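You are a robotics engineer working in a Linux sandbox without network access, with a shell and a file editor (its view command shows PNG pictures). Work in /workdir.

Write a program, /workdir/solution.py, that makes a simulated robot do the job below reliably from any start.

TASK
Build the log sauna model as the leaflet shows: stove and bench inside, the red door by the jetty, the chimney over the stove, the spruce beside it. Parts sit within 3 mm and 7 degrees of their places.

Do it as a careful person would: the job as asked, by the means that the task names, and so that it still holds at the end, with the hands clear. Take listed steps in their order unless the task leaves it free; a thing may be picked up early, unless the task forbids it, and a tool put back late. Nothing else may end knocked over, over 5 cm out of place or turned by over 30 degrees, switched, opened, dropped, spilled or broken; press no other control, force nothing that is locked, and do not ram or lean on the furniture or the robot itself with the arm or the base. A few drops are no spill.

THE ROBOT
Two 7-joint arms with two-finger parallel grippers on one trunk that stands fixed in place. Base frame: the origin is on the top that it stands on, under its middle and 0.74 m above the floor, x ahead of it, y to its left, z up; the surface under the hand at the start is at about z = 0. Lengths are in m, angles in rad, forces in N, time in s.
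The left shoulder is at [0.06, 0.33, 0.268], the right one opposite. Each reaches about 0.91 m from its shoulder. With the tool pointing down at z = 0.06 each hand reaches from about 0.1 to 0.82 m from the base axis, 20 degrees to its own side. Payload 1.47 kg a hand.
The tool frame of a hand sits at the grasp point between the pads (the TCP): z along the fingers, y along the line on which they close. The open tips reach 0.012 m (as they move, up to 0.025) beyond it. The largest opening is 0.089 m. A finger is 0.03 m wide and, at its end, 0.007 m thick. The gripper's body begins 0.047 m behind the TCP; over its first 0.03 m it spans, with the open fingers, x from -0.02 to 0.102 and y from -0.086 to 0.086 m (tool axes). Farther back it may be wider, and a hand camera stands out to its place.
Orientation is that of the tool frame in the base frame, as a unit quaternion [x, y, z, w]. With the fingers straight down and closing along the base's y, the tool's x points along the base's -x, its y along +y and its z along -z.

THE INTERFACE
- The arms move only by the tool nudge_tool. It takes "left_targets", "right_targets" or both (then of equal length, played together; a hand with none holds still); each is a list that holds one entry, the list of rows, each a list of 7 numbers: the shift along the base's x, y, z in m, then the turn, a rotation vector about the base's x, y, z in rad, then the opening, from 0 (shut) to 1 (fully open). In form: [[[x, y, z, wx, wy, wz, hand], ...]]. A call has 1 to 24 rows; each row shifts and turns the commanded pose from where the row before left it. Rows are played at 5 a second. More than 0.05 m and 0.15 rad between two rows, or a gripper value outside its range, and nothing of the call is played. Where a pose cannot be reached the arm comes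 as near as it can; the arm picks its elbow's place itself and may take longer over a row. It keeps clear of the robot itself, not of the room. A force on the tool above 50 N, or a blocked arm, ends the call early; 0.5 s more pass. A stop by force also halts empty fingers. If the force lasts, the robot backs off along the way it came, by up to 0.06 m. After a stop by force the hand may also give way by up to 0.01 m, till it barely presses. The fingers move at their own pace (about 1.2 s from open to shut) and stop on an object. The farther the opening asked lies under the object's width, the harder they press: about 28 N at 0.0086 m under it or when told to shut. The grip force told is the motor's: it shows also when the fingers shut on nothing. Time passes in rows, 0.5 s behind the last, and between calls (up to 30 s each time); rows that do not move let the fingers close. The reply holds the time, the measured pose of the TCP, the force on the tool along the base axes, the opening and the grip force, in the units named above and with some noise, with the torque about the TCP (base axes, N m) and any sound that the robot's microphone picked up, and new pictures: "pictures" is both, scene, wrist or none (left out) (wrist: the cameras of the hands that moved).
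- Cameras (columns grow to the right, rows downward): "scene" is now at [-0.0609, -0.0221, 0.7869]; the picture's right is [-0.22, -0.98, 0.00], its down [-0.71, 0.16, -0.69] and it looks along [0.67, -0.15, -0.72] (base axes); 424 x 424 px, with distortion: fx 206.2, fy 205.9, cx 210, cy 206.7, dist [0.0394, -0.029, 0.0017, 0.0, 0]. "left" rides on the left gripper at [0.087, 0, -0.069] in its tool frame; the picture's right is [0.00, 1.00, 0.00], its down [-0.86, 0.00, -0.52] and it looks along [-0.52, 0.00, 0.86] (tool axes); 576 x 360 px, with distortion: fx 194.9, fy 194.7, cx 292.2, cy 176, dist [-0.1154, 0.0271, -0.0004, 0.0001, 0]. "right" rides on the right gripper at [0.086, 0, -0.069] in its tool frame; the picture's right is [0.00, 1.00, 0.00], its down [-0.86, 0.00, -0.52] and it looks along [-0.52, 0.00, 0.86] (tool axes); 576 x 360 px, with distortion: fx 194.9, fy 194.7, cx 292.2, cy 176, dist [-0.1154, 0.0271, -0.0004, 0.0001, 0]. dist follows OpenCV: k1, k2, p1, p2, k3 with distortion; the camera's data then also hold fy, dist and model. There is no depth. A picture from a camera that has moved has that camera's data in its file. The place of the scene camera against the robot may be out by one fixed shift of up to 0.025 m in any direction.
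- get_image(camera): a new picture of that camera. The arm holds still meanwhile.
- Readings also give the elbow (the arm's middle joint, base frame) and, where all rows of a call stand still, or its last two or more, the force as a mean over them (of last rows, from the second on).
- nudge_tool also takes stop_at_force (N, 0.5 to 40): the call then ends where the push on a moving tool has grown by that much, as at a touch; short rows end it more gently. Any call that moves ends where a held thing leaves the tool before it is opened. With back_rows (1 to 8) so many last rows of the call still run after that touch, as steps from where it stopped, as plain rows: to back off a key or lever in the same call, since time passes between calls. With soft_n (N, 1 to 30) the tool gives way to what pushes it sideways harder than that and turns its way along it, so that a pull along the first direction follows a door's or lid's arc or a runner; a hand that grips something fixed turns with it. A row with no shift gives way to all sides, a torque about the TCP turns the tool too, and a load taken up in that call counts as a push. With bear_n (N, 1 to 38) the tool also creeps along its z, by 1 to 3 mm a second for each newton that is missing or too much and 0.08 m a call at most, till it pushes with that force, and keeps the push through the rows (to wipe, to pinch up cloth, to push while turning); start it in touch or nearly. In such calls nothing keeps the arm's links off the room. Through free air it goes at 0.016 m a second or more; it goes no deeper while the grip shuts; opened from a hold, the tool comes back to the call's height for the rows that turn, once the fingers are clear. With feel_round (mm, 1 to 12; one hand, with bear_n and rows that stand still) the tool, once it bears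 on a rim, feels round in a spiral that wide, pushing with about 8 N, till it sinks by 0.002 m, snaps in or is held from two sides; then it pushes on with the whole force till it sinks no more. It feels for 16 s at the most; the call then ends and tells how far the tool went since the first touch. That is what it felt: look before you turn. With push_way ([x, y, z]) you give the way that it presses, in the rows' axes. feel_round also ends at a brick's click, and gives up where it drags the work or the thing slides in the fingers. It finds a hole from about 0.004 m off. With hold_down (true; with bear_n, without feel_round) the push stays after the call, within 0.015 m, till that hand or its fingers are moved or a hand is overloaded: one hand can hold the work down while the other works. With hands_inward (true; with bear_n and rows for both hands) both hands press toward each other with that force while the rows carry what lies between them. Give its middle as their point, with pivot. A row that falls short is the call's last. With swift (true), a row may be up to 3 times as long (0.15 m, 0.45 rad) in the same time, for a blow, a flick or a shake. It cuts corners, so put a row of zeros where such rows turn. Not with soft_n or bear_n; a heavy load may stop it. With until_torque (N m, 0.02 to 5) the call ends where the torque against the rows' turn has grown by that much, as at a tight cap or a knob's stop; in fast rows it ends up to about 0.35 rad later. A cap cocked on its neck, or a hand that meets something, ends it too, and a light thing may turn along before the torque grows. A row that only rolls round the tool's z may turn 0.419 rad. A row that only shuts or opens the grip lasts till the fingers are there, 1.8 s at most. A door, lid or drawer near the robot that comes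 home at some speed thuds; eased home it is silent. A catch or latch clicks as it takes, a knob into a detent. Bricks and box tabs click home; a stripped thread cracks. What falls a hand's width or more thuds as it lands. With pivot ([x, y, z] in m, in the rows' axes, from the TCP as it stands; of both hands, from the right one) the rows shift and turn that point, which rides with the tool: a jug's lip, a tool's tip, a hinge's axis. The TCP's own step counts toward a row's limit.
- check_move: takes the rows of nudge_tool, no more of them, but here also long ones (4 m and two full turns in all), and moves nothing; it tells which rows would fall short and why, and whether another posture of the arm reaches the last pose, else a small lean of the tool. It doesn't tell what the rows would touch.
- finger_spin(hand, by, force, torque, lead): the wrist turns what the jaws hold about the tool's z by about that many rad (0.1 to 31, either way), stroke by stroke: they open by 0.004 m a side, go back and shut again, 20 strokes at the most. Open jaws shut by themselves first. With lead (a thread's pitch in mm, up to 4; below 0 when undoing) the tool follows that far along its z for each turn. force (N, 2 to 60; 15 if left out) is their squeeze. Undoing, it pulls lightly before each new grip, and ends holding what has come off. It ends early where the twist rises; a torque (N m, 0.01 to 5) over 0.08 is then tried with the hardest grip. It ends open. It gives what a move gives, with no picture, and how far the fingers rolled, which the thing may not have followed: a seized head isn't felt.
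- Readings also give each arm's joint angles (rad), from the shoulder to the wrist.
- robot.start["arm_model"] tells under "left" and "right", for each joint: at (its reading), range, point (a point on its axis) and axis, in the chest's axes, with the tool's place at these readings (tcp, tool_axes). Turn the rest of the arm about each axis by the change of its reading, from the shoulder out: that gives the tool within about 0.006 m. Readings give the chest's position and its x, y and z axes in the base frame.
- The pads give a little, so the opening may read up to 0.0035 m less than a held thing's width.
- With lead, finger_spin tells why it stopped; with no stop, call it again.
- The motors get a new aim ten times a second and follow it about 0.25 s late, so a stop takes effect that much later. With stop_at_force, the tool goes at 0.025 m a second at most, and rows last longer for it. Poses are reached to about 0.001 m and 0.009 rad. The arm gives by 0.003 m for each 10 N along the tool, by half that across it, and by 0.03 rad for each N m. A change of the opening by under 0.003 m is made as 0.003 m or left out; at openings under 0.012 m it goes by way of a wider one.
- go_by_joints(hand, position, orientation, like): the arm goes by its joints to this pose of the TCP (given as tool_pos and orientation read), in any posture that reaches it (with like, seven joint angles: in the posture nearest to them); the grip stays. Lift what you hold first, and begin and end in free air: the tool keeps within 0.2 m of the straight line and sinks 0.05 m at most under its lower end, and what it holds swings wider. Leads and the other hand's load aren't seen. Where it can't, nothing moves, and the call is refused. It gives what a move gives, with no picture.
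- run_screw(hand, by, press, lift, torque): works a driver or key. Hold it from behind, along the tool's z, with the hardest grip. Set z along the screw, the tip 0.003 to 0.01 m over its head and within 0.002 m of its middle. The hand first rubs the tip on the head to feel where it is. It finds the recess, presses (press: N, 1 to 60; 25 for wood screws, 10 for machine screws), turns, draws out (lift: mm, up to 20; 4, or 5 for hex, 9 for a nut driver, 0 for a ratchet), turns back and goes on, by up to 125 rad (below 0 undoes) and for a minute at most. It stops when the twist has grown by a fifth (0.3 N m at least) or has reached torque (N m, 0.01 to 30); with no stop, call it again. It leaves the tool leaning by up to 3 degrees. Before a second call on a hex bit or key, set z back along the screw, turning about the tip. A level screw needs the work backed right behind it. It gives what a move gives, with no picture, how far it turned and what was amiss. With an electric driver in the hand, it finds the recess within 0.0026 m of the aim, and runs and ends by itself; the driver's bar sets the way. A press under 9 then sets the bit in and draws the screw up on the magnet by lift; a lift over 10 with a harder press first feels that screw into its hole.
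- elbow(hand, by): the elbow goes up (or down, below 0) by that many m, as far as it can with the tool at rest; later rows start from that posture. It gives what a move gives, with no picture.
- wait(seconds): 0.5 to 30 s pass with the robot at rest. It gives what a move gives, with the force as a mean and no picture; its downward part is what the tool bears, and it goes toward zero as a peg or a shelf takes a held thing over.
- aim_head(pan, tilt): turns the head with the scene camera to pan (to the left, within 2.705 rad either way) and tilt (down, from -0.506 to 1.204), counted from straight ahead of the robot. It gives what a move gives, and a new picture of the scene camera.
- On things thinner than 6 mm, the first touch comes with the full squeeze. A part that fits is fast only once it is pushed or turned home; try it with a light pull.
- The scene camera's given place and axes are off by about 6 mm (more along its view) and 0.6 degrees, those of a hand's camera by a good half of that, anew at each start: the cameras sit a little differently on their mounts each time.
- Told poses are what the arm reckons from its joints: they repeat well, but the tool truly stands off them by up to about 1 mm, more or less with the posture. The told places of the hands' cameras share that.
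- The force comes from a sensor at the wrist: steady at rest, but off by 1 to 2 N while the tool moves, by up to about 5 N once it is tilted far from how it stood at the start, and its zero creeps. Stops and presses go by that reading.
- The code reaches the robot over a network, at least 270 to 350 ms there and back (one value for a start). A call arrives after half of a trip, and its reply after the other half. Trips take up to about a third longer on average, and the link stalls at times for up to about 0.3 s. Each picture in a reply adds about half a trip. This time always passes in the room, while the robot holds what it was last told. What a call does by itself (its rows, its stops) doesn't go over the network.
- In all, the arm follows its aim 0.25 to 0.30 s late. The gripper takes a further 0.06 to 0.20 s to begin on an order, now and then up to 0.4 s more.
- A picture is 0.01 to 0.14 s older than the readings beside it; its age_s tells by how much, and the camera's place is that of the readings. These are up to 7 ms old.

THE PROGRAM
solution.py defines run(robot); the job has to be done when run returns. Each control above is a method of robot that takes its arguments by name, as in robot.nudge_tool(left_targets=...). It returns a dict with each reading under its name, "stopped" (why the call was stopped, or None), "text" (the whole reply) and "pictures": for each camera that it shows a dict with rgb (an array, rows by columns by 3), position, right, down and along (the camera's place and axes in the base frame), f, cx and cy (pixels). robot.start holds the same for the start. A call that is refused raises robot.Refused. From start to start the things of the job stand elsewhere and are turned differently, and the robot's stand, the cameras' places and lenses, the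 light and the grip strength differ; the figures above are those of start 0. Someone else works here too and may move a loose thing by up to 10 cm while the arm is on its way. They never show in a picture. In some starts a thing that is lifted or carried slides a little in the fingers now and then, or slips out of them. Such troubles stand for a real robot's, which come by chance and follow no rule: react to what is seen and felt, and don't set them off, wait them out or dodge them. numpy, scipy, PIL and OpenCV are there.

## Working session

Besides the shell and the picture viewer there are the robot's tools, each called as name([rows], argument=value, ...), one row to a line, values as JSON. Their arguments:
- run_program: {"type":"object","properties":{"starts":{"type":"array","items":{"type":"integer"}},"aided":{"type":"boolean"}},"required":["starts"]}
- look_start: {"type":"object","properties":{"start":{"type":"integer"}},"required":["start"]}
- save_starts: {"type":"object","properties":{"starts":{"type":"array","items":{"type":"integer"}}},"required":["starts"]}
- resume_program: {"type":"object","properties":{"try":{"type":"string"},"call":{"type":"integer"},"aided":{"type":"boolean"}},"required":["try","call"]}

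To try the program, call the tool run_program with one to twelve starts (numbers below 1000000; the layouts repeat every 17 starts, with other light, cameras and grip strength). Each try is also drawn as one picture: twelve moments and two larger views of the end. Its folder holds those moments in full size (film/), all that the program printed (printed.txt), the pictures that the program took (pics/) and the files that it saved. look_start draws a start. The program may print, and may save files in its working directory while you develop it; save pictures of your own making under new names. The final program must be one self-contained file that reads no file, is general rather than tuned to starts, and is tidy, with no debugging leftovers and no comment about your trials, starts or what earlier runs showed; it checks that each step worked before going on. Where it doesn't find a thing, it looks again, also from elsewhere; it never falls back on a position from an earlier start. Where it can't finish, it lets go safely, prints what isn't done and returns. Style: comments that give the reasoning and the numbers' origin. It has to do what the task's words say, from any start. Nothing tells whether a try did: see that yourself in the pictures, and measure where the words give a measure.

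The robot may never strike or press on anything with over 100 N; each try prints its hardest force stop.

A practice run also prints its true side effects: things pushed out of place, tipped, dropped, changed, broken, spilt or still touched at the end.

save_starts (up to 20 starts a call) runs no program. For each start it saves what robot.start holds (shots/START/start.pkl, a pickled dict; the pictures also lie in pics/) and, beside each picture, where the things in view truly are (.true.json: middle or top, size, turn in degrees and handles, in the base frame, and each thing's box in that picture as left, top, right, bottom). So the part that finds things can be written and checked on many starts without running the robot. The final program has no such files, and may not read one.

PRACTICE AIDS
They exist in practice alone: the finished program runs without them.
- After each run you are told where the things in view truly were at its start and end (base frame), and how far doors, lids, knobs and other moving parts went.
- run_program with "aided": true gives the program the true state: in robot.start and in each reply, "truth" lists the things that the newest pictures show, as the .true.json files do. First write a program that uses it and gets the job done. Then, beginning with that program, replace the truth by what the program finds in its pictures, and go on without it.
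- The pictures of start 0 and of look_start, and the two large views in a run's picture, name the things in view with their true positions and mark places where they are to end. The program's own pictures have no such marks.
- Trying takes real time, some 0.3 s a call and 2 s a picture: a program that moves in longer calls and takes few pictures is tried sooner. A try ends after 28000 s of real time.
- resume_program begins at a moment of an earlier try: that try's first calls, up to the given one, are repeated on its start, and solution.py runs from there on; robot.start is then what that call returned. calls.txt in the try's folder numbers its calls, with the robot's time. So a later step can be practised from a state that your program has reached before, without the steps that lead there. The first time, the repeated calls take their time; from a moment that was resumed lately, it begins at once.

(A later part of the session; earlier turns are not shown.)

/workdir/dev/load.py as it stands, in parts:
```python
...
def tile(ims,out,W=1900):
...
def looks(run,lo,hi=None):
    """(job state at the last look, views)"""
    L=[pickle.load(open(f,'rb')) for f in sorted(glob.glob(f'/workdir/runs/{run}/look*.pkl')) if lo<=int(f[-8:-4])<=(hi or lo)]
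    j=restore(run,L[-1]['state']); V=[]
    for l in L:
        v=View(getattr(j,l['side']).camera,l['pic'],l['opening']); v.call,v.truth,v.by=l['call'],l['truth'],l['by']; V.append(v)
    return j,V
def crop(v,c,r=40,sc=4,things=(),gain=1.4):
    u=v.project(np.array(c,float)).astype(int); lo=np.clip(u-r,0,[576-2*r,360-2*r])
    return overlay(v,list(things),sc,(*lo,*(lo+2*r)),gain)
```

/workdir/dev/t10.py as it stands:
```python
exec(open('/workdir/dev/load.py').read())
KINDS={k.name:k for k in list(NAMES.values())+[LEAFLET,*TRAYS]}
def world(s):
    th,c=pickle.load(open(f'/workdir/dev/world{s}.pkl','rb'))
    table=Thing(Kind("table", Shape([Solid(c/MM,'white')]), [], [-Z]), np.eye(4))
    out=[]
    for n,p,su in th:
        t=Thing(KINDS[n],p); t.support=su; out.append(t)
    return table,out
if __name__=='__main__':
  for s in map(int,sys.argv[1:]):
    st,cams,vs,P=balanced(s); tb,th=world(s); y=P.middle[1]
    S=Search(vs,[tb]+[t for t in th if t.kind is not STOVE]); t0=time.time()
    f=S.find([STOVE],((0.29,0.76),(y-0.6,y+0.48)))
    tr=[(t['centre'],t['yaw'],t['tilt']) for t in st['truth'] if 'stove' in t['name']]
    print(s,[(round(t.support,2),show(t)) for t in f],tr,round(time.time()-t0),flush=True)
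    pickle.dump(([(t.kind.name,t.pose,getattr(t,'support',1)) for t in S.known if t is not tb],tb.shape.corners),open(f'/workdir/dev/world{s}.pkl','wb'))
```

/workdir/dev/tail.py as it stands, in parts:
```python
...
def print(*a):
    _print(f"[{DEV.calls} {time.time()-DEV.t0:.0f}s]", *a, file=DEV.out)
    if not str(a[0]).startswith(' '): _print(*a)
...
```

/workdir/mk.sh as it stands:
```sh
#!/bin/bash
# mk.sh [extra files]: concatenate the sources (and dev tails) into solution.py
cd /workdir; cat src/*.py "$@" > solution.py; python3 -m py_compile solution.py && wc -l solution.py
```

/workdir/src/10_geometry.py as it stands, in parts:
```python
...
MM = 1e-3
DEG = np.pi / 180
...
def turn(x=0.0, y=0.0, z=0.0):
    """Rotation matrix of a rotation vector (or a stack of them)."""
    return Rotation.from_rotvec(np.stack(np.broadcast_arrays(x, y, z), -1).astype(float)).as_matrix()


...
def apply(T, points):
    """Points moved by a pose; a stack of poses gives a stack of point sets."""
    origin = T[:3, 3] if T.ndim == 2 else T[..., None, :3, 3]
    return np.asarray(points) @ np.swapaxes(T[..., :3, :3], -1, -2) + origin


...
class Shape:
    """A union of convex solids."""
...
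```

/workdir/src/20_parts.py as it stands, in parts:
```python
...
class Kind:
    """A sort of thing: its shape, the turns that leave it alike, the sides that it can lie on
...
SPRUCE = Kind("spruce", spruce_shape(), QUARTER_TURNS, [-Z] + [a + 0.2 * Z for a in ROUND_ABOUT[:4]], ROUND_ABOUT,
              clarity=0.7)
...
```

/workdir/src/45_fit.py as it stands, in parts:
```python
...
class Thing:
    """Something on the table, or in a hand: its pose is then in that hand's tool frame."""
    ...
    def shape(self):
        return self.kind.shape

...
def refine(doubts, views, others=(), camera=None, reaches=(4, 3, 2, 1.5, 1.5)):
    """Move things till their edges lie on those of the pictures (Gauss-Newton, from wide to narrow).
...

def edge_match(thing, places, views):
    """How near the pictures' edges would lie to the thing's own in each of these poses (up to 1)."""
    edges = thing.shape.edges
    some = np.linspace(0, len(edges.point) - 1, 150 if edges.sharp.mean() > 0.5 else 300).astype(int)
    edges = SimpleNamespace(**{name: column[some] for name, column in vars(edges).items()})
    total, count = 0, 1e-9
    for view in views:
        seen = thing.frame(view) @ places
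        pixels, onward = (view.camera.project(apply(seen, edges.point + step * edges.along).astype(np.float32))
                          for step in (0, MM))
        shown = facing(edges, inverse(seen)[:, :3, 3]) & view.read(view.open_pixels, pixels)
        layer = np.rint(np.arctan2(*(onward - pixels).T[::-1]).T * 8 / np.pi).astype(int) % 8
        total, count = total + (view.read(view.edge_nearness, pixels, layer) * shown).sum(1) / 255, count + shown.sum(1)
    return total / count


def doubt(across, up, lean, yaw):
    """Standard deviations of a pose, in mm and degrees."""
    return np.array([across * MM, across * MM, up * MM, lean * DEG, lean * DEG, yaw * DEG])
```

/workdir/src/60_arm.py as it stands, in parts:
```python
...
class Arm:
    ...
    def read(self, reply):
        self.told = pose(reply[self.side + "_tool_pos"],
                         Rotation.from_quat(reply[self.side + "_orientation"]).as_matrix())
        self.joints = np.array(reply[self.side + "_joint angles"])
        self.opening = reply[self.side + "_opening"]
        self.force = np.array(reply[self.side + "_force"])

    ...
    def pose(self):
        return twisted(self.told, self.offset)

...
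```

```bash
cd /workdir && for r in 29 33 22; do echo == $r; grep -v "way [lr]\| \. [rl]" runs/019_start$r/log.txt | grep -B6 "did not show\|no room" | grep "take\|confirm\|note\|find_near\|no room\| load \|drag" | sed 's/\] */] /; s/  */ /g; s/ [0-9]*s\]/]/; s/ \[0. 0. 0. 0. 0. 0.\].*//; s/ cost.*//' | cut -c1-100 | grep -v "\[4[89][0-9], -1[12]\|spruce" | head -22; done
```

```text
== 29
[142] take right stove [732, -772, 14] yaw 166 tilt 90 s0.38
[146] confirm False stove [732, -772, 14] yaw 166 tilt 90 s0.18
[154] confirm True stove [731, -770, 11] yaw 163 tilt 90 s0.32 [-1.1 1.4 -2.9 1. 2.7 9.9] 0
[154] note examine stove [731, -770, 10] yaw 162 tilt 90 s0.32
[154] take right stove [731, -770, 10] yaw 162 tilt 90 s0.32
[158] confirm True stove [731, -770, 11] yaw 163 tilt 90 s0.42 [ 0.7 -0.1 1. 0.1 0.6 5.5] 0
[165] load 0.79 0.86 [-0.1 0. -0.2 -0. 1.6 0.2] [ 0.7 0. -1.5 -0.5 -68.7 0.7] 21.8
[171] load 0.74 0.84 [-0. 0. -0. -0.1 -1.3 0.2] [ 0.9 0. -1.3 -0.5 -68.7 0.6] 21.8
[171] Trying again, since there is no room for the hand as it holds the stove now.
[181] take right stove [265, -804, 16] yaw 179 tilt 124 s0.76
[185] confirm False stove [265, -804, 16] yaw 179 tilt 124 s0.09
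[193] confirm False stove [265, -804, 16] yaw 179 tilt 124 s0.20
[193] note examine stove [262, -804, 10] yaw -171 tilt 90 s0.56
[397] drag right short log [712, -727, 6] yaw 76 tilt 90 s0.68 20 to short log [728, -679, 6] yaw 10
[400] confirm False short log [712, -727, 6] yaw 76 tilt 90 s0.21
[408] confirm False short log [712, -727, 6] yaw 76 tilt 90 s0.13
[408] note examine short log [713, -707, 7] yaw 76 tilt 90 s0.71
[629] take right roof [459, -888, 38] yaw -149 tilt 4 s0.40
[631] confirm False roof [459, -888, 38] yaw -149 tilt 4 s0.28
[635] confirm True roof [459, -888, 38] yaw -149 tilt 4 s0.43 [ 0. 0. -0.4 -0.6 -0.3 -0.4] 0
[635] note examine roof [459, -888, 38] yaw -149 tilt 4 s0.43
== 33
[506] take right door log [564, -472, 74] yaw 96 tilt 1 s0.81
[508] confirm False door log [564, -472, 74] yaw 96 tilt 1 s0.18
[512] confirm False door log [564, -472, 74] yaw 96 tilt 1 s0.29
[512] note examine door log [564, -472, 70] yaw 96 tilt 0 s0.33
[559] take right long log [482, -482, 74] yaw 96 tilt 0 s0.77
[561] confirm False long log [482, -482, 74] yaw 96 tilt 0 s0.13
[565] confirm False long log [482, -482, 74] yaw 96 tilt 0 s0.23
[565] find_near long log [ 482. -482. 74.]
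[607] note find_near long log [482, -482, 70] yaw 96 tilt 0 s0.26
[607] take right long log [482, -482, 70] yaw 96 tilt 0 s0.26
[609] confirm False long log [482, -482, 70] yaw 96 tilt 0 s0.10
[613] confirm False long log [482, -482, 70] yaw 96 tilt 0 s0.23
[613] find_near long log [ 482. -482. 70.]
[641] take right long log [482, -482, 70] yaw 96 tilt 0 s0.33
[643] confirm False long log [482, -482, 70] yaw 96 tilt 0 s0.11
[647] confirm False long log [482, -482, 70] yaw 96 tilt 0 s0.25
[647] find_near long log [ 482. -482. 70.]
[651] note find_near long log [482, -482, 71] yaw 96 tilt 0 s0.27
== 22
[126] take right stove [639, -546, 26] yaw -1 tilt 0 s0.33
[130] confirm False stove [639, -546, 26] yaw -1 tilt 0 s0.22
[138] confirm True stove [639, -546, 26] yaw 0 tilt 0 s0.33 [ 0.1 -0. -0.3 -1. -2.1 17.3] 0
[138] note examine stove [639, -546, 26] yaw 0 tilt 0 s0.33
[334] find_near long log [ 489. -121. 54.]
[372] find_near long log [ 490. -119. 51.]
[414] find_near long log [ 489. -120. 50.]
```

```bash
cd /workdir && python - <<'EOF'
def sub(path, old, new):
    s=open(path).read(); assert s.count(old)==1, (path, old, s.count(old)); open(path,'w').write(s.replace(old,new))
sub('src/45_fit.py','''def edge_match(''','''def best_fit(thing, starts, doubts, views, others=(), handicaps=0.0):
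    """Fit a thing from several poses, since an edge is easily taken for its neighbour. The fit that
    is borne out best, less its handicap, is kept; its share of edges borne out is returned."""
    fits, others = [Thing(thing.kind, start, thing.held) for start in starts], [t for t in others if t is not thing]
    agreed = np.array([refine({fit: doubts}, views, others, reaches=(2.5, 2, 1.5, 1.5))[fit] for fit in fits])
    best = np.argmax(agreed - handicaps)
    thing.pose = fits[best].pose
    return agreed[best]


def edge_match(''')
EOF
./mk.sh; cat > dev/t9.py <<'EOF'
__name__='x'
exec(open('/workdir/dev/t10.py').read())
FOOT,CROWN=Kind('foot',Shape(SPRUCE.shape.solids[:1],MM)),Kind('crown',Shape(SPRUCE.shape.solids[1:]))
ims=[]
for run,lo,hi in (('29',663,665),('29',669,671),('29',747,747),('29',756,758),('33',828,828),('33',856,856),('33',880,880),('33',940,940),('33',813,821),('33',844,849)):
    try: j,V=looks('019_start'+run,lo,hi)
    except Exception as e: print(lo,e); continue
    t=j.right.load or [t for t in j.loose if t.kind is SPRUCE][0]; o=[]
    for a in range(-42,45,6):
        P=t.pose@pose(rotation=turn(z=a*DEG)); u=Thing(FOOT,P,t.held); g=refine({u:doubt(1,.5,.3,.3) if t.held else doubt(1,.3,.1,.3)},V,[Thing(CROWN,t.pose,t.held)],reaches=(2.5,2,1.5,1.5))[u]; o.append(int(g*100))
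    print(run,lo,t.held,o)
    if t.held: ims.append(crop(V[-1],apply(V[-1].tool@t.pose,[0,0,.004]),30,4,[],2.2))
tile(ims,'v/a.png',1700)
EOF
python dev/t9.py
```

```text
2252 solution.py
663 list index out of range
29 669 True [24, 26, 35, 37, 38, 36, 45, 72, 76, 62, 40, 27, 20, 21, 22]
29 747 False [51, 45, 46, 55, 64, 63, 67, 82, 90, 73, 54, 48, 49, 55, 42]
29 756 True [34, 39, 36, 50, 51, 63, 84, 96, 85, 54, 48, 38, 40, 35, 22]
33 828 True [21, 22, 26, 24, 30, 44, 53, 92, 74, 47, 36, 25, 28, 25, 20]
33 856 True [22, 15, 19, 20, 26, 19, 21, 30, 31, 47, 84, 89, 77, 36, 23]
33 880 True [21, 21, 15, 16, 17, 29, 55, 85, 82, 49, 31, 20, 16, 23, 22]
33 940 True [18, 24, 20, 19, 22, 36, 56, 66, 71, 44, 25, 22, 19, 22, 21]
33 813 False [22, 21, 17, 13, 9, 19, 31, 38, 25, 14, 11, 8, 13, 17, 22]
33 844 False [21, 23, 24, 28, 31, 26, 25, 22, 22, 23, 41, 38, 31, 24, 21]
```

```bash
cd /workdir && ls && wc -l src/*.py
```

```text
__pycache__
dev
mk.sh
pics
runs
shots
solution.py
src
start0
tr.py
v
   204 src/10_geometry.py
   245 src/20_parts.py
   149 src/30_reach.py
   121 src/40_camera.py
   151 src/45_fit.py
   282 src/50_search.py
   324 src/55_plan.py
   153 src/60_arm.py
   256 src/70_workshop.py
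   367 src/80_job.py
  2252 total
```

```bash
cd /workdir && cat src/10_geometry.py src/20_parts.py
```

```text
import functools
import itertools
from types import SimpleNamespace

import cv2
import numpy as np
from scipy.ndimage import minimum_filter
from scipy.optimize import linprog
from scipy.spatial import ConvexHull
from scipy.spatial.transform import Rotation

MM = 1e-3
DEG = np.pi / 180
UP = np.array([0.0, 0.0, 1.0])


class Trouble(Exception):
    """A step did not work; the caller may look again and retry."""


# ---------------------------------------------------------------------------
# Poses (4 x 4 matrices) and convex bodies
# ---------------------------------------------------------------------------

def pose(position=(0, 0, 0), rotation=np.eye(3)):
    """A pose, or a stack of poses from stacks of positions and rotations."""
    position, rotation = np.asarray(position, float), np.asarray(rotation, float)
    T = np.zeros(np.broadcast_shapes(position.shape[:-1], rotation.shape[:-2]) + (4, 4))
    T[..., :3, :3], T[..., :3, 3], T[..., 3, 3] = rotation, position, 1
    return T


def turn(x=0.0, y=0.0, z=0.0):
    """Rotation matrix of a rotation vector (or a stack of them)."""
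    return Rotation.from_rotvec(np.stack(np.broadcast_arrays(x, y, z), -1).astype(float)).as_matrix()


def inverse(T):
    return np.linalg.inv(T)


def apply(T, points):
    """Points moved by a pose; a stack of poses gives a stack of point sets."""
    origin = T[:3, 3] if T.ndim == 2 else T[..., None, :3, 3]
    return np.asarray(points) @ np.swapaxes(T[..., :3, :3], -1, -2) + origin


def shifted(T, shift):
    return pose(T[..., :3, 3] + shift, T[..., :3, :3])


def twisted(T, twist):
    """T shifted by twist[:3] and turned by twist[3:] about its own origin (base axes)."""
    twist = np.asarray(twist)
    return pose(T[..., :3, 3] + twist[..., :3], turn(*twist[..., 3:].T) @ T[..., :3, :3])


def twist_between(A, B):
    """The twist that takes pose A to pose B."""
    rotation = Rotation.from_matrix(B[..., :3, :3] @ np.swapaxes(A[..., :3, :3], -1, -2))
    return np.concatenate([B[..., :3, 3] - A[..., :3, 3], rotation.as_rotvec()], -1)


def gap(A, B):
    """Distance and angle between two poses."""
    twist = twist_between(A, B)
    return length(twist[..., :3]), length(twist[..., 3:])


def length(v):
    return np.linalg.norm(v, axis=-1)


def unit(v):
    return v / (length(v)[..., None] + 1e-12)


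def turn_onto(a, b):
    """The smallest rotation that takes direction a to direction b."""
    return Rotation.align_vectors([b], [a])[0].as_matrix()


class Solid:
    """A convex body of one colour, from its corner points in mm."""

    def __init__(self, points, colour):
        points = np.array(points, float) * MM
        hull = ConvexHull(points)
        self.colour = colour
        self.corners = points[hull.vertices]
        self.triangles = points[hull.simplices]
        _, first = np.unique(np.round(hull.equations, 5) + 0.0, axis=0, return_index=True)
        self.planes = hull.equations[first]

    def edges(self):
        """Both ends and both face normals of each edge."""
        on_plane = np.abs(self.corners @ self.planes[:, :3].T + self.planes[:, 3]) < 1e-6
        for a, b in itertools.combinations(range(len(self.corners)), 2):
            faces = np.flatnonzero(on_plane[a] & on_plane[b])
            if len(faces) == 2:
                yield self.corners[a], self.corners[b], *self.planes[faces, :3]


def box(x0, x1, y0, y1, z0, z1, colour):
    return Solid(list(itertools.product((x0, x1), (y0, y1), (z0, z1))), colour)


def prism(outline, start, end, colour, axis=0):
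    """An outline drawn out along the given axis."""
    return Solid([np.insert(np.array(p, float), axis, s) for p in outline for s in (start, end)], colour)


def circle(radius, sides, x=0.0, y=0.0):
    angles = (np.arange(sides) + 0.5) * 2 * np.pi / sides
    return [(x + radius * np.cos(a), y + radius * np.sin(a)) for a in angles]


def cone(r0, r1, z0, z1, colour, sides=16, x=0.0, y=0.0):
    return Solid([(*p, z) for r, z in ((r0, z0), (r1, z1)) for p in circle(r, sides, x, y)], colour)


class Shape:
    """A union of convex solids."""

    def __init__(self, solids, spacing=2 * MM):
        self.solids, self.spacing = solids, spacing
        self.corners = np.vstack([s.corners for s in solids])
        self.low, self.high = self.corners.min(0), self.corners.max(0)
        self.middle = (self.low + self.high) / 2
        self.radius = length(self.corners - self.middle).max()
        self.colours = np.array([s.colour for s in solids])
        most = max(len(s.planes) for s in solids)
        self.planes = np.array([np.resize(s.planes, (most, 4)) for s in solids])

    def depths(self, points):
        """Distance of points outside each solid (below 0: inside), as its planes tell it."""
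        flat = self.planes.reshape(-1, 4)
        heights = np.asarray(points) @ flat[:, :3].T + flat[:, 3]
        return heights.reshape(*heights.shape[:-1], *self.planes.shape[:2]).max(-1)

    def crossings(self, points, rays):
        """Where the lines point + t * ray enter and leave each solid (enter > leave: a miss)."""
        flat, size = self.planes.reshape(-1, 4), (-1, *self.planes.shape[:2])
        height = (points @ flat[:, :3].T + flat[:, 3]).reshape(size)
        rate = (rays @ flat[:, :3].T).reshape(size) + 1e-12
        t = -height / rate
        return np.where(rate < 0, t, -np.inf).max(2), np.where(rate > 0, t, np.inf).min(2)

    def hides(self, points, eye):
        """Which of the points (own frame) lie behind this shape for the eye."""
        rays = eye - points
        hidden = length(np.cross(self.middle - points, unit(rays))) < self.radius
        if hidden.any():
            enter, leave = self.crossings(points[hidden], rays[hidden])
            hidden[hidden] = (np.maximum(enter, 0) < np.minimum(leave, 1)).any(1)
        return hidden

    @functools.cache
    def skin(self, spacing):
        """Points all over the surface, the corners among them."""
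        points = []
        for a, b, c in np.vstack([s.triangles for s in self.solids]):
            n = int(2 * max(length(b - a), length(c - a), length(c - b)) / spacing) + 1
            i, j = np.triu_indices(n + 1)
            points.append(a + np.outer(i, b - a) / n + np.outer(n - j, c - a) / n)
        points = np.vstack(points)
        _, first = np.unique(np.round(points / spacing), axis=0, return_index=True)
        points = np.unique(np.round(np.vstack([self.corners, points[first]]), 6), axis=0)
        return points[self.depths(points).min(1) > -0.1 * MM]

    def balance(self):
        """The centre of its volume."""
        points = np.random.default_rng(0).uniform(self.low, self.high, (5000, 3))
        return points[self.depths(points).min(1) < 0].mean(0)

    def edges(self):
        """Points along the edges that a camera can see, each with its direction and its two faces."""
        rows = []
        for solid in self.solids:
            for a, b, n1, n2 in solid.edges():
                count = round(length(b - a) / self.spacing)
                rows += [(a + (b - a) * (k + 0.5) / count, unit(b - a), n1, n2) for k in range(count)]
        point, along, n1, n2 = np.array(rows).transpose(1, 0, 2)
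        # A small circle round the edge tells a true edge from a buried one
        # and from a flush joint between solids of one colour.
        angles = (np.arange(36) + 0.5) * np.pi / 18
        ring = np.cos(angles)[:, None] * n1[:, None] + np.sin(angles)[:, None] * np.cross(along, n1)[:, None]
        depth = np.stack([self.depths(point + 0.05 * MM * ring[:, k]) for k in range(36)], 1)
        filled = depth.min(2) < 0
        colour = np.unique(self.colours, return_inverse=True)[1][depth.argmin(2)]
        rim = filled & ~(np.roll(filled, 1, 1) & np.roll(filled, -1, 1))
        two_colours = np.where(rim, colour, -1).max(1) > np.where(rim, colour, 99).min(1)
        bend = np.abs(filled.sum(1) - 18) * 10 * DEG
        keep = (filled.sum(1) < 36) & ((bend > 15 * DEG) | two_colours)
        return SimpleNamespace(
            point=point[keep], along=along[keep], n1=n1[keep], n2=n2[keep],
            outward=unit(-(ring * filled[..., None]).sum(1))[keep],
            convex=filled.sum(1)[keep] < 17,
            # Chamfers and the facets of a round body show only where they form the outline.
            sharp=((bend > 55 * DEG) | two_colours)[keep])


# ---------------------------------------------------------------------------
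# The kit. Sizes in mm, measured by fitting these solids to close pictures.
# ---------------------------------------------------------------------------

CABIN_X, CABIN_Y = -22, 18      # middle of the cabin on the plinth; the water lies toward -y
END_WALL, SIDE_WALL = 62, 42    # from that middle to the walls, and so to the logs' notches
NOTCH = 7.6                     # half a notch; a log is 14 wide
COURSE = 20                     # from one log of a wall to the next
LAWN, SOCKET_FLOOR = 20, 12     # heights on the plinth
STOVE_AT, BENCH_AT, SPRUCE_AT = (13, 18), (-55, 18), (92, 30)
COLLAR_X = 35                   # from the roof's middle to the chimney's collar
TRAY_HEIGHT = 9 * MM


def runs_between_notches(half_length, notch_at):
    return ((-half_length, -notch_at - NOTCH), (-notch_at + NOTCH, notch_at - NOTCH),
            (notch_at + NOTCH, half_length))


def log_shape(half_length, notch_at, door=False):
    top = 9.8
    section = [(sy * y, sz * z) for sy in (1, -1) for sz in (1, -1) for y, z in ((7, top - 2), (5, top))]
    solids = [prism(section, a, b, "wood") for a, b in runs_between_notches(half_length, notch_at)]
    solids += [box(x - NOTCH, x + NOTCH, -7, 7, -4.4, 4.4, "wood") for x in (-notch_at, notch_at)]
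    if door:
        solids += [box(-15, 15, 5.6 * s, 8 * s, -9.2, 9.2, "red") for s in (1, -1)]
    return Shape(solids)


def gable_shape():
    solids = [prism([(-60, 4.8), (60, 4.8), (60, 7), (0, 43), (-60, 7)], -7, 7, "wood", axis=1)]
    solids += [box(a, b, -7, 7, 0, 4.8, "wood") for a, b in runs_between_notches(60, SIDE_WALL)]
    return Shape(solids + [box(-7, 7, -7.15, 7.15, 14, 28, "glass")])


def roof_shape():
    def on_slope(x0, x1, y0, y1):
        return prism([(y, z) for y in (y0, y1) for z in (47.7 - 0.6 * abs(y), 59.6)], x0, x1, "slate")

    a, b, c, d = COLLAR_X + np.array([-13.4, -9.3, 9.3, 13.4])
    solids = [prism([(0, 43), (72 * s, 0), (74.3 * s, 3.12), (0, 47.7)], -85, 85, "slate") for s in (1, -1)]
    solids += [on_slope(-85, a, -6, 6), on_slope(d, 85, -6, 6), on_slope(a, b, -9.3, 9.3),
               on_slope(c, d, -9.3, 9.3), on_slope(a, d, 9.3, 13.4), on_slope(a, d, -13.4, -9.3)]
    # The beam underneath drops between the gables and so sets the roof's place.
    return Shape(solids + [box(-54.4, 54.4, -4, 4, 29, 41, "wood")], 3 * MM)


def block_with_lead_in(x, y, height, colour):
    """A block whose foot is chamfered to find its socket."""
    levels = ((1, 0), (0, 1), (0, height))
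    return Solid([(sx * (x - c), sy * (y - c), z) for sx in (1, -1) for sy in (1, -1) for c, z in levels], colour)


def stove_shape():
    stones = [cone(3.6, 3.0, 30.7, 35, "stone", 10, 4 * sx, 4 * sy) for sx in (1, -1) for sy in (1, -1)]
    return Shape([block_with_lead_in(11, 11, 30.7, "iron")] + stones, 1.5 * MM)


def bench_shape():
    return Shape([block_with_lead_in(13, 22, 19, "pale"), box(-13, 0.7, -22, 22, 19, 31.7, "pale")], 1.5 * MM)


def chimney_shape():
    return Shape([block_with_lead_in(9, 9, 37.8, "brick"), box(-10, 10, -10, 10, 37.8, 40.4, "stone"),
                  box(-4.5, 4.5, -4.5, 4.5, 40.4, 40.6, "iron")], 1.5 * MM)


def spruce_shape():
    tiers = ((14.7, 13.5, 16, 28.6), (12.5, 10.7, 28.6, 40), (9.7, 7.8, 40, 53), (6.8, 4.5, 53, 66.7))
    return Shape([block_with_lead_in(10, 10, 8, "grass"), cone(4, 4, 8, 16, "bark", 12)]
                 + [cone(*tier, "fir") for tier in tiers], 1.5 * MM)


def plinth_shape():
    def layer(x0, x1, y0, y1, holes, colour):
        solids = []
        for a, b, c, d in holes:
            solids += [box(*xy, SOCKET_FLOOR, LAWN, colour) for xy in ((x0, a, y0, y1), (a, b, y0, c), (a, b, d, y1))]
            x0 = b
        return solids + [box(x0, x1, y0, y1, SOCKET_FLOOR, LAWN, colour)]

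    def socket(at, x, y):
        return at[0] - x, at[0] + x, at[1] - y, at[1] + y

    floor = (CABIN_X - END_WALL, CABIN_X + END_WALL, CABIN_Y - 49, CABIN_Y + 49)
    solids = [box(-115, 115, -90, 90, 2, SOCKET_FLOOR, "red"), box(-115, 115, -90, -62, SOCKET_FLOOR, 20.2, "water"),
              box(-56, 12, -51.5, -34, LAWN, 22.7, "wood"), box(-33, -11, -88.3, -51.5, LAWN, 22.4, "wood"),
              box(-50, 50, -50, 50, -0.6, 2, "red")]
    solids += layer(-115, 115, -62, 90, [floor, socket(SPRUCE_AT, 10.4, 10.4)], "grass")
    solids += layer(*floor, [socket(BENCH_AT, 13.4, 22.4), socket(STOVE_AT, 11.4, 11.4)], "pale")
    for x in floor[:2]:
        section = [(x + s * w, z) for s in (1, -1) for w, z in ((7, LAWN), (7, 27.8), (5, 29.9))]
        solids += [prism(section, CABIN_Y + a, CABIN_Y + b, "wood", axis=1)
                   for a, b in runs_between_notches(60, SIDE_WALL)]
        solids += [box(x - 7, x + 7, y - NOTCH, y + NOTCH, LAWN, 24, "wood")
                   for y in (CABIN_Y - SIDE_WALL, CABIN_Y + SIDE_WALL)]
    return Shape(solids, 3 * MM)


def tray_shape(x, y):
    """A board with a felt on it."""
    return Shape([box(-x, x, -y, y, 0, 8.4, "pale"), box(4 - x, x - 4, 4 - y, y - 4, 8.4, 8.7, "felt")], 5 * MM)


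LEAFLET_FACE = pose(rotation=turn(y=-30 * DEG))    # an A3 board that leans back, from its lower edge's middle


def leaflet_shape():
    def sheet(back, front, left, right, low, high, colour):
        return Solid(apply(LEAFLET_FACE, box(back, front, left, right, low, high, colour).corners) / MM, colour)

    gussets = [prism([(-5, 0), (-160, 0), (-120, 200)], y - 3, y + 3, "white", axis=1) for y in (-140, 140)]
    return Shape([sheet(-4, 0, -211, 211, 3, 300, "white"), sheet(0, 0.2, 112, 175, 28, 83, "iron"),
                  box(-165, -2, -211, 211, 0, 3, "white")] + gussets, 4 * MM)


def leaflet_marks():
    """Points on the leaflet's twelve pictures, on the paper between them and on its dark plan view."""
    def spots(across, up, reach):
        return apply(LEAFLET_FACE, MM * np.array([(0, a + i, b + j) for a in across for b in up
                                                  for i, j in circle(reach, 3)]))

    rows = (50, 125, 215)
    return {"white": spots((-203, -102, 0, 102, 203), rows, 3), "print": spots((-152, -51, 51, 152), rows, 10),
            "iron": spots((128, 143, 158), (42, 55, 68), 5)}


class Kind:
    """A sort of thing: its shape, the turns that leave it alike, the sides that it can lie on
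    (as the way down in its own frame, upright first) and the lines along which jaws may close on it."""

    def __init__(self, name, shape, symmetries=(), downs=((0, 0, -1),), grip_axes=(), clarity=1.0):
        self.name, self.shape = name, shape
        self.clarity = clarity      # how well it stands out in pictures, against a wooden part
        self.symmetries = pose(rotation=[turn()] + list(symmetries))
        self.downs = unit(np.array(downs, float))
        self.grip_axes = unit(np.array(grip_axes, float).reshape(-1, 3))
        self.is_part = len(grip_axes) > 0

    def resting(self, down, x, y, yaw, ground):
        """Pose(s) of the thing lying on that side with its middle over (x, y)."""
        lying = turn_onto(down, -UP)
        height = -((self.shape.corners - self.shape.middle) @ lying[2]).min()
        middle = np.stack(np.broadcast_arrays(x, y, ground + height), -1)
        return pose(middle, turn(z=yaw) @ lying) @ pose(-self.shape.middle)


X, Y, Z = np.eye(3)
HALF_TURNS = [turn(*np.pi * axis) for axis in (X, Y, Z)]
QUARTER_TURNS = [turn(z=k * np.pi / 2) for k in (1, 2, 3)]
ROUND_ABOUT = [np.array([np.cos(a), np.sin(a), 0]) for a in np.arange(8) * np.pi / 8]

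PLINTH = Kind("plinth", plinth_shape())
NARROW_TRAY = Kind("narrow tray", tray_shape(153, 97), HALF_TURNS[2:])
WIDE_TRAY = Kind("wide tray", tray_shape(148.5, 160), HALF_TURNS[2:])
TRAYS = (NARROW_TRAY, WIDE_TRAY)
LEAFLET = Kind("leaflet", leaflet_shape())
DOOR_LOG = Kind("door log", log_shape(80, END_WALL, door=True), HALF_TURNS, [-Z, Y], [Y, Z])
LONG_LOG = Kind("long log", log_shape(80, END_WALL), HALF_TURNS, [-Z, Y], [Y, Z])
SHORT_LOG = Kind("short log", log_shape(60, SIDE_WALL), HALF_TURNS, [-Z, Y], [Y, Z])
GABLE = Kind("gable", gable_shape(), HALF_TURNS[2:], [-Z, Y, (0.6, 0, 1)], [Y, Z])
ROOF = Kind("roof", roof_shape(), [], [-Z], [Y], clarity=0.75)
STOVE = Kind("stove", stove_shape(), QUARTER_TURNS, [-Z, X, Z], [X, Y, Z], clarity=0.55)
BENCH = Kind("bench", bench_shape(), [], [-Z, -X, X, Y, -Y, (1, 0, 1), Z], [X, Y, Z])
CHIMNEY = Kind("chimney", chimney_shape(), QUARTER_TURNS, [-Z, (1, 0, -0.027), Z], [X, Y, Z], clarity=0.8)
# A fallen spruce rests on its crown, tip down by 11 degrees, at any roll.
SPRUCE = Kind("spruce", spruce_shape(), QUARTER_TURNS, [-Z] + [a + 0.2 * Z for a in ROUND_ABOUT[:4]], ROUND_ABOUT,
              clarity=0.7)


def building_steps():
    """The leaflet's steps in their order: (kind, its place on the plinth)."""
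    def at(x, y, z, yaw=0.0):
        return pose(np.array([x, y, z]) * MM, turn(z=yaw))

    steps = [(BENCH, at(*BENCH_AT, SOCKET_FLOOR)), (STOVE, at(*STOVE_AT, SOCKET_FLOOR))]
    for course in range(3):
        # Side walls start on the lawn, end walls on the sills, half a log higher.
        z = LAWN + 0.3 + (course + 0.5) * COURSE
        steps += [(DOOR_LOG, at(CABIN_X, CABIN_Y - SIDE_WALL, z)), (LONG_LOG, at(CABIN_X, CABIN_Y + SIDE_WALL, z))]
        kind, z = (SHORT_LOG, z + COURSE / 2) if course < 2 else (GABLE, z)
        steps += [(kind, at(CABIN_X + side * END_WALL, CABIN_Y, z, np.pi / 2)) for side in (-1, 1)]
    return steps + [(ROOF, at(CABIN_X, CABIN_Y, z)), (SPRUCE, at(*SPRUCE_AT, SOCKET_FLOOR)),
                    (CHIMNEY, at(CABIN_X + COLLAR_X, CABIN_Y, z + 47.7))]


# ---------------------------------------------------------------------------
# The hand, in its tool frame
# ---------------------------------------------------------------------------

FULL_OPENING = 0.0887
CAMERA_MOUNT = pose([0.0867, 0, -0.069], turn(-0.4254, -0.4256, 1.5282))    # as the robot tells it


def fingertip(opening):
    """How far the tips reach past the TCP. Each finger swings on 55 mm links, which gives
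    the stated 12 mm when open and 25 mm when nearly shut."""
    return np.sqrt(0.055 ** 2 - (opening / 2 - 0.009) ** 2) - 0.030


def hand_pose(position, yaw, pitch=0.0):
    """Fingers down and the camera on the side of yaw; pitch tilts the fingers toward that side."""
    return pose(position, turn(z=yaw) @ turn(y=-np.asarray(pitch)) @ np.diag([1.0, -1, -1]))


@functools.cache
def _hand_shape(opening_mm):
    def link(a, b, radius, half_width):
        return prism(circle(radius, 8, *a) + circle(radius, 8, *b), -half_width, half_width, "finger")

    y, tip = opening_mm / 2, fingertip(opening_mm * MM) / MM
    root, joint = np.array([35, -91]), np.array([y + 26, tip - 61])
    way = (joint - root) / 55
    knuckle = root + 38 * way + 19 * np.array([way[1], -way[0]])
    solids = []
    for s in (1, -1):
        side = np.array([s, 1])
        inner = (joint + (-15, 15)) * side
        solids += [box(-16, 16, s * y, s * (y + 7), tip - 40, tip, "pad"),
                   box(-8, 8, s * (y + 7), s * (y + 14), tip - 45, tip - 11, "pad"),
                   link(inner, joint * side, 7.5, 8), link(joint * side, knuckle * side, 7.5, 7),
                   link(knuckle * side, root * side, 7.5, 7), link(inner, (20 * s, -76), 6.5, 15)]
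    solids += [prism([(-22, -53), (22, -53), (36, -150), (-36, -150)], -48, 48, "body", axis=1),
               box(-54, -25, -18, 18, -122, -78, "body"), cone(42, 42, -200, -150, "body", 8),
               prism([(80, -58), (105, -72), (92, -96), (30, -135), (25, -120), (68, -75)], -16, 16, "camera", axis=1)]
    return Shape(solids)


def hand_shape(opening):
    return _hand_shape(round(opening / MM))


@functools.cache
def _hand_points(opening_mm):
    solids = _hand_shape(opening_mm).solids
    pads = Shape([solid for solid in solids if solid.colour == "pad"]).skin(6 * MM)
    rest = Shape([solid for solid in solids if solid.colour != "pad"]).skin(14 * MM)
    return pads.astype(np.float32), rest.astype(np.float32)


def hand_points(opening):
    """Points on the fingers' ends, and points on the rest of the hand."""
    return _hand_points(round(opening / MM))
```

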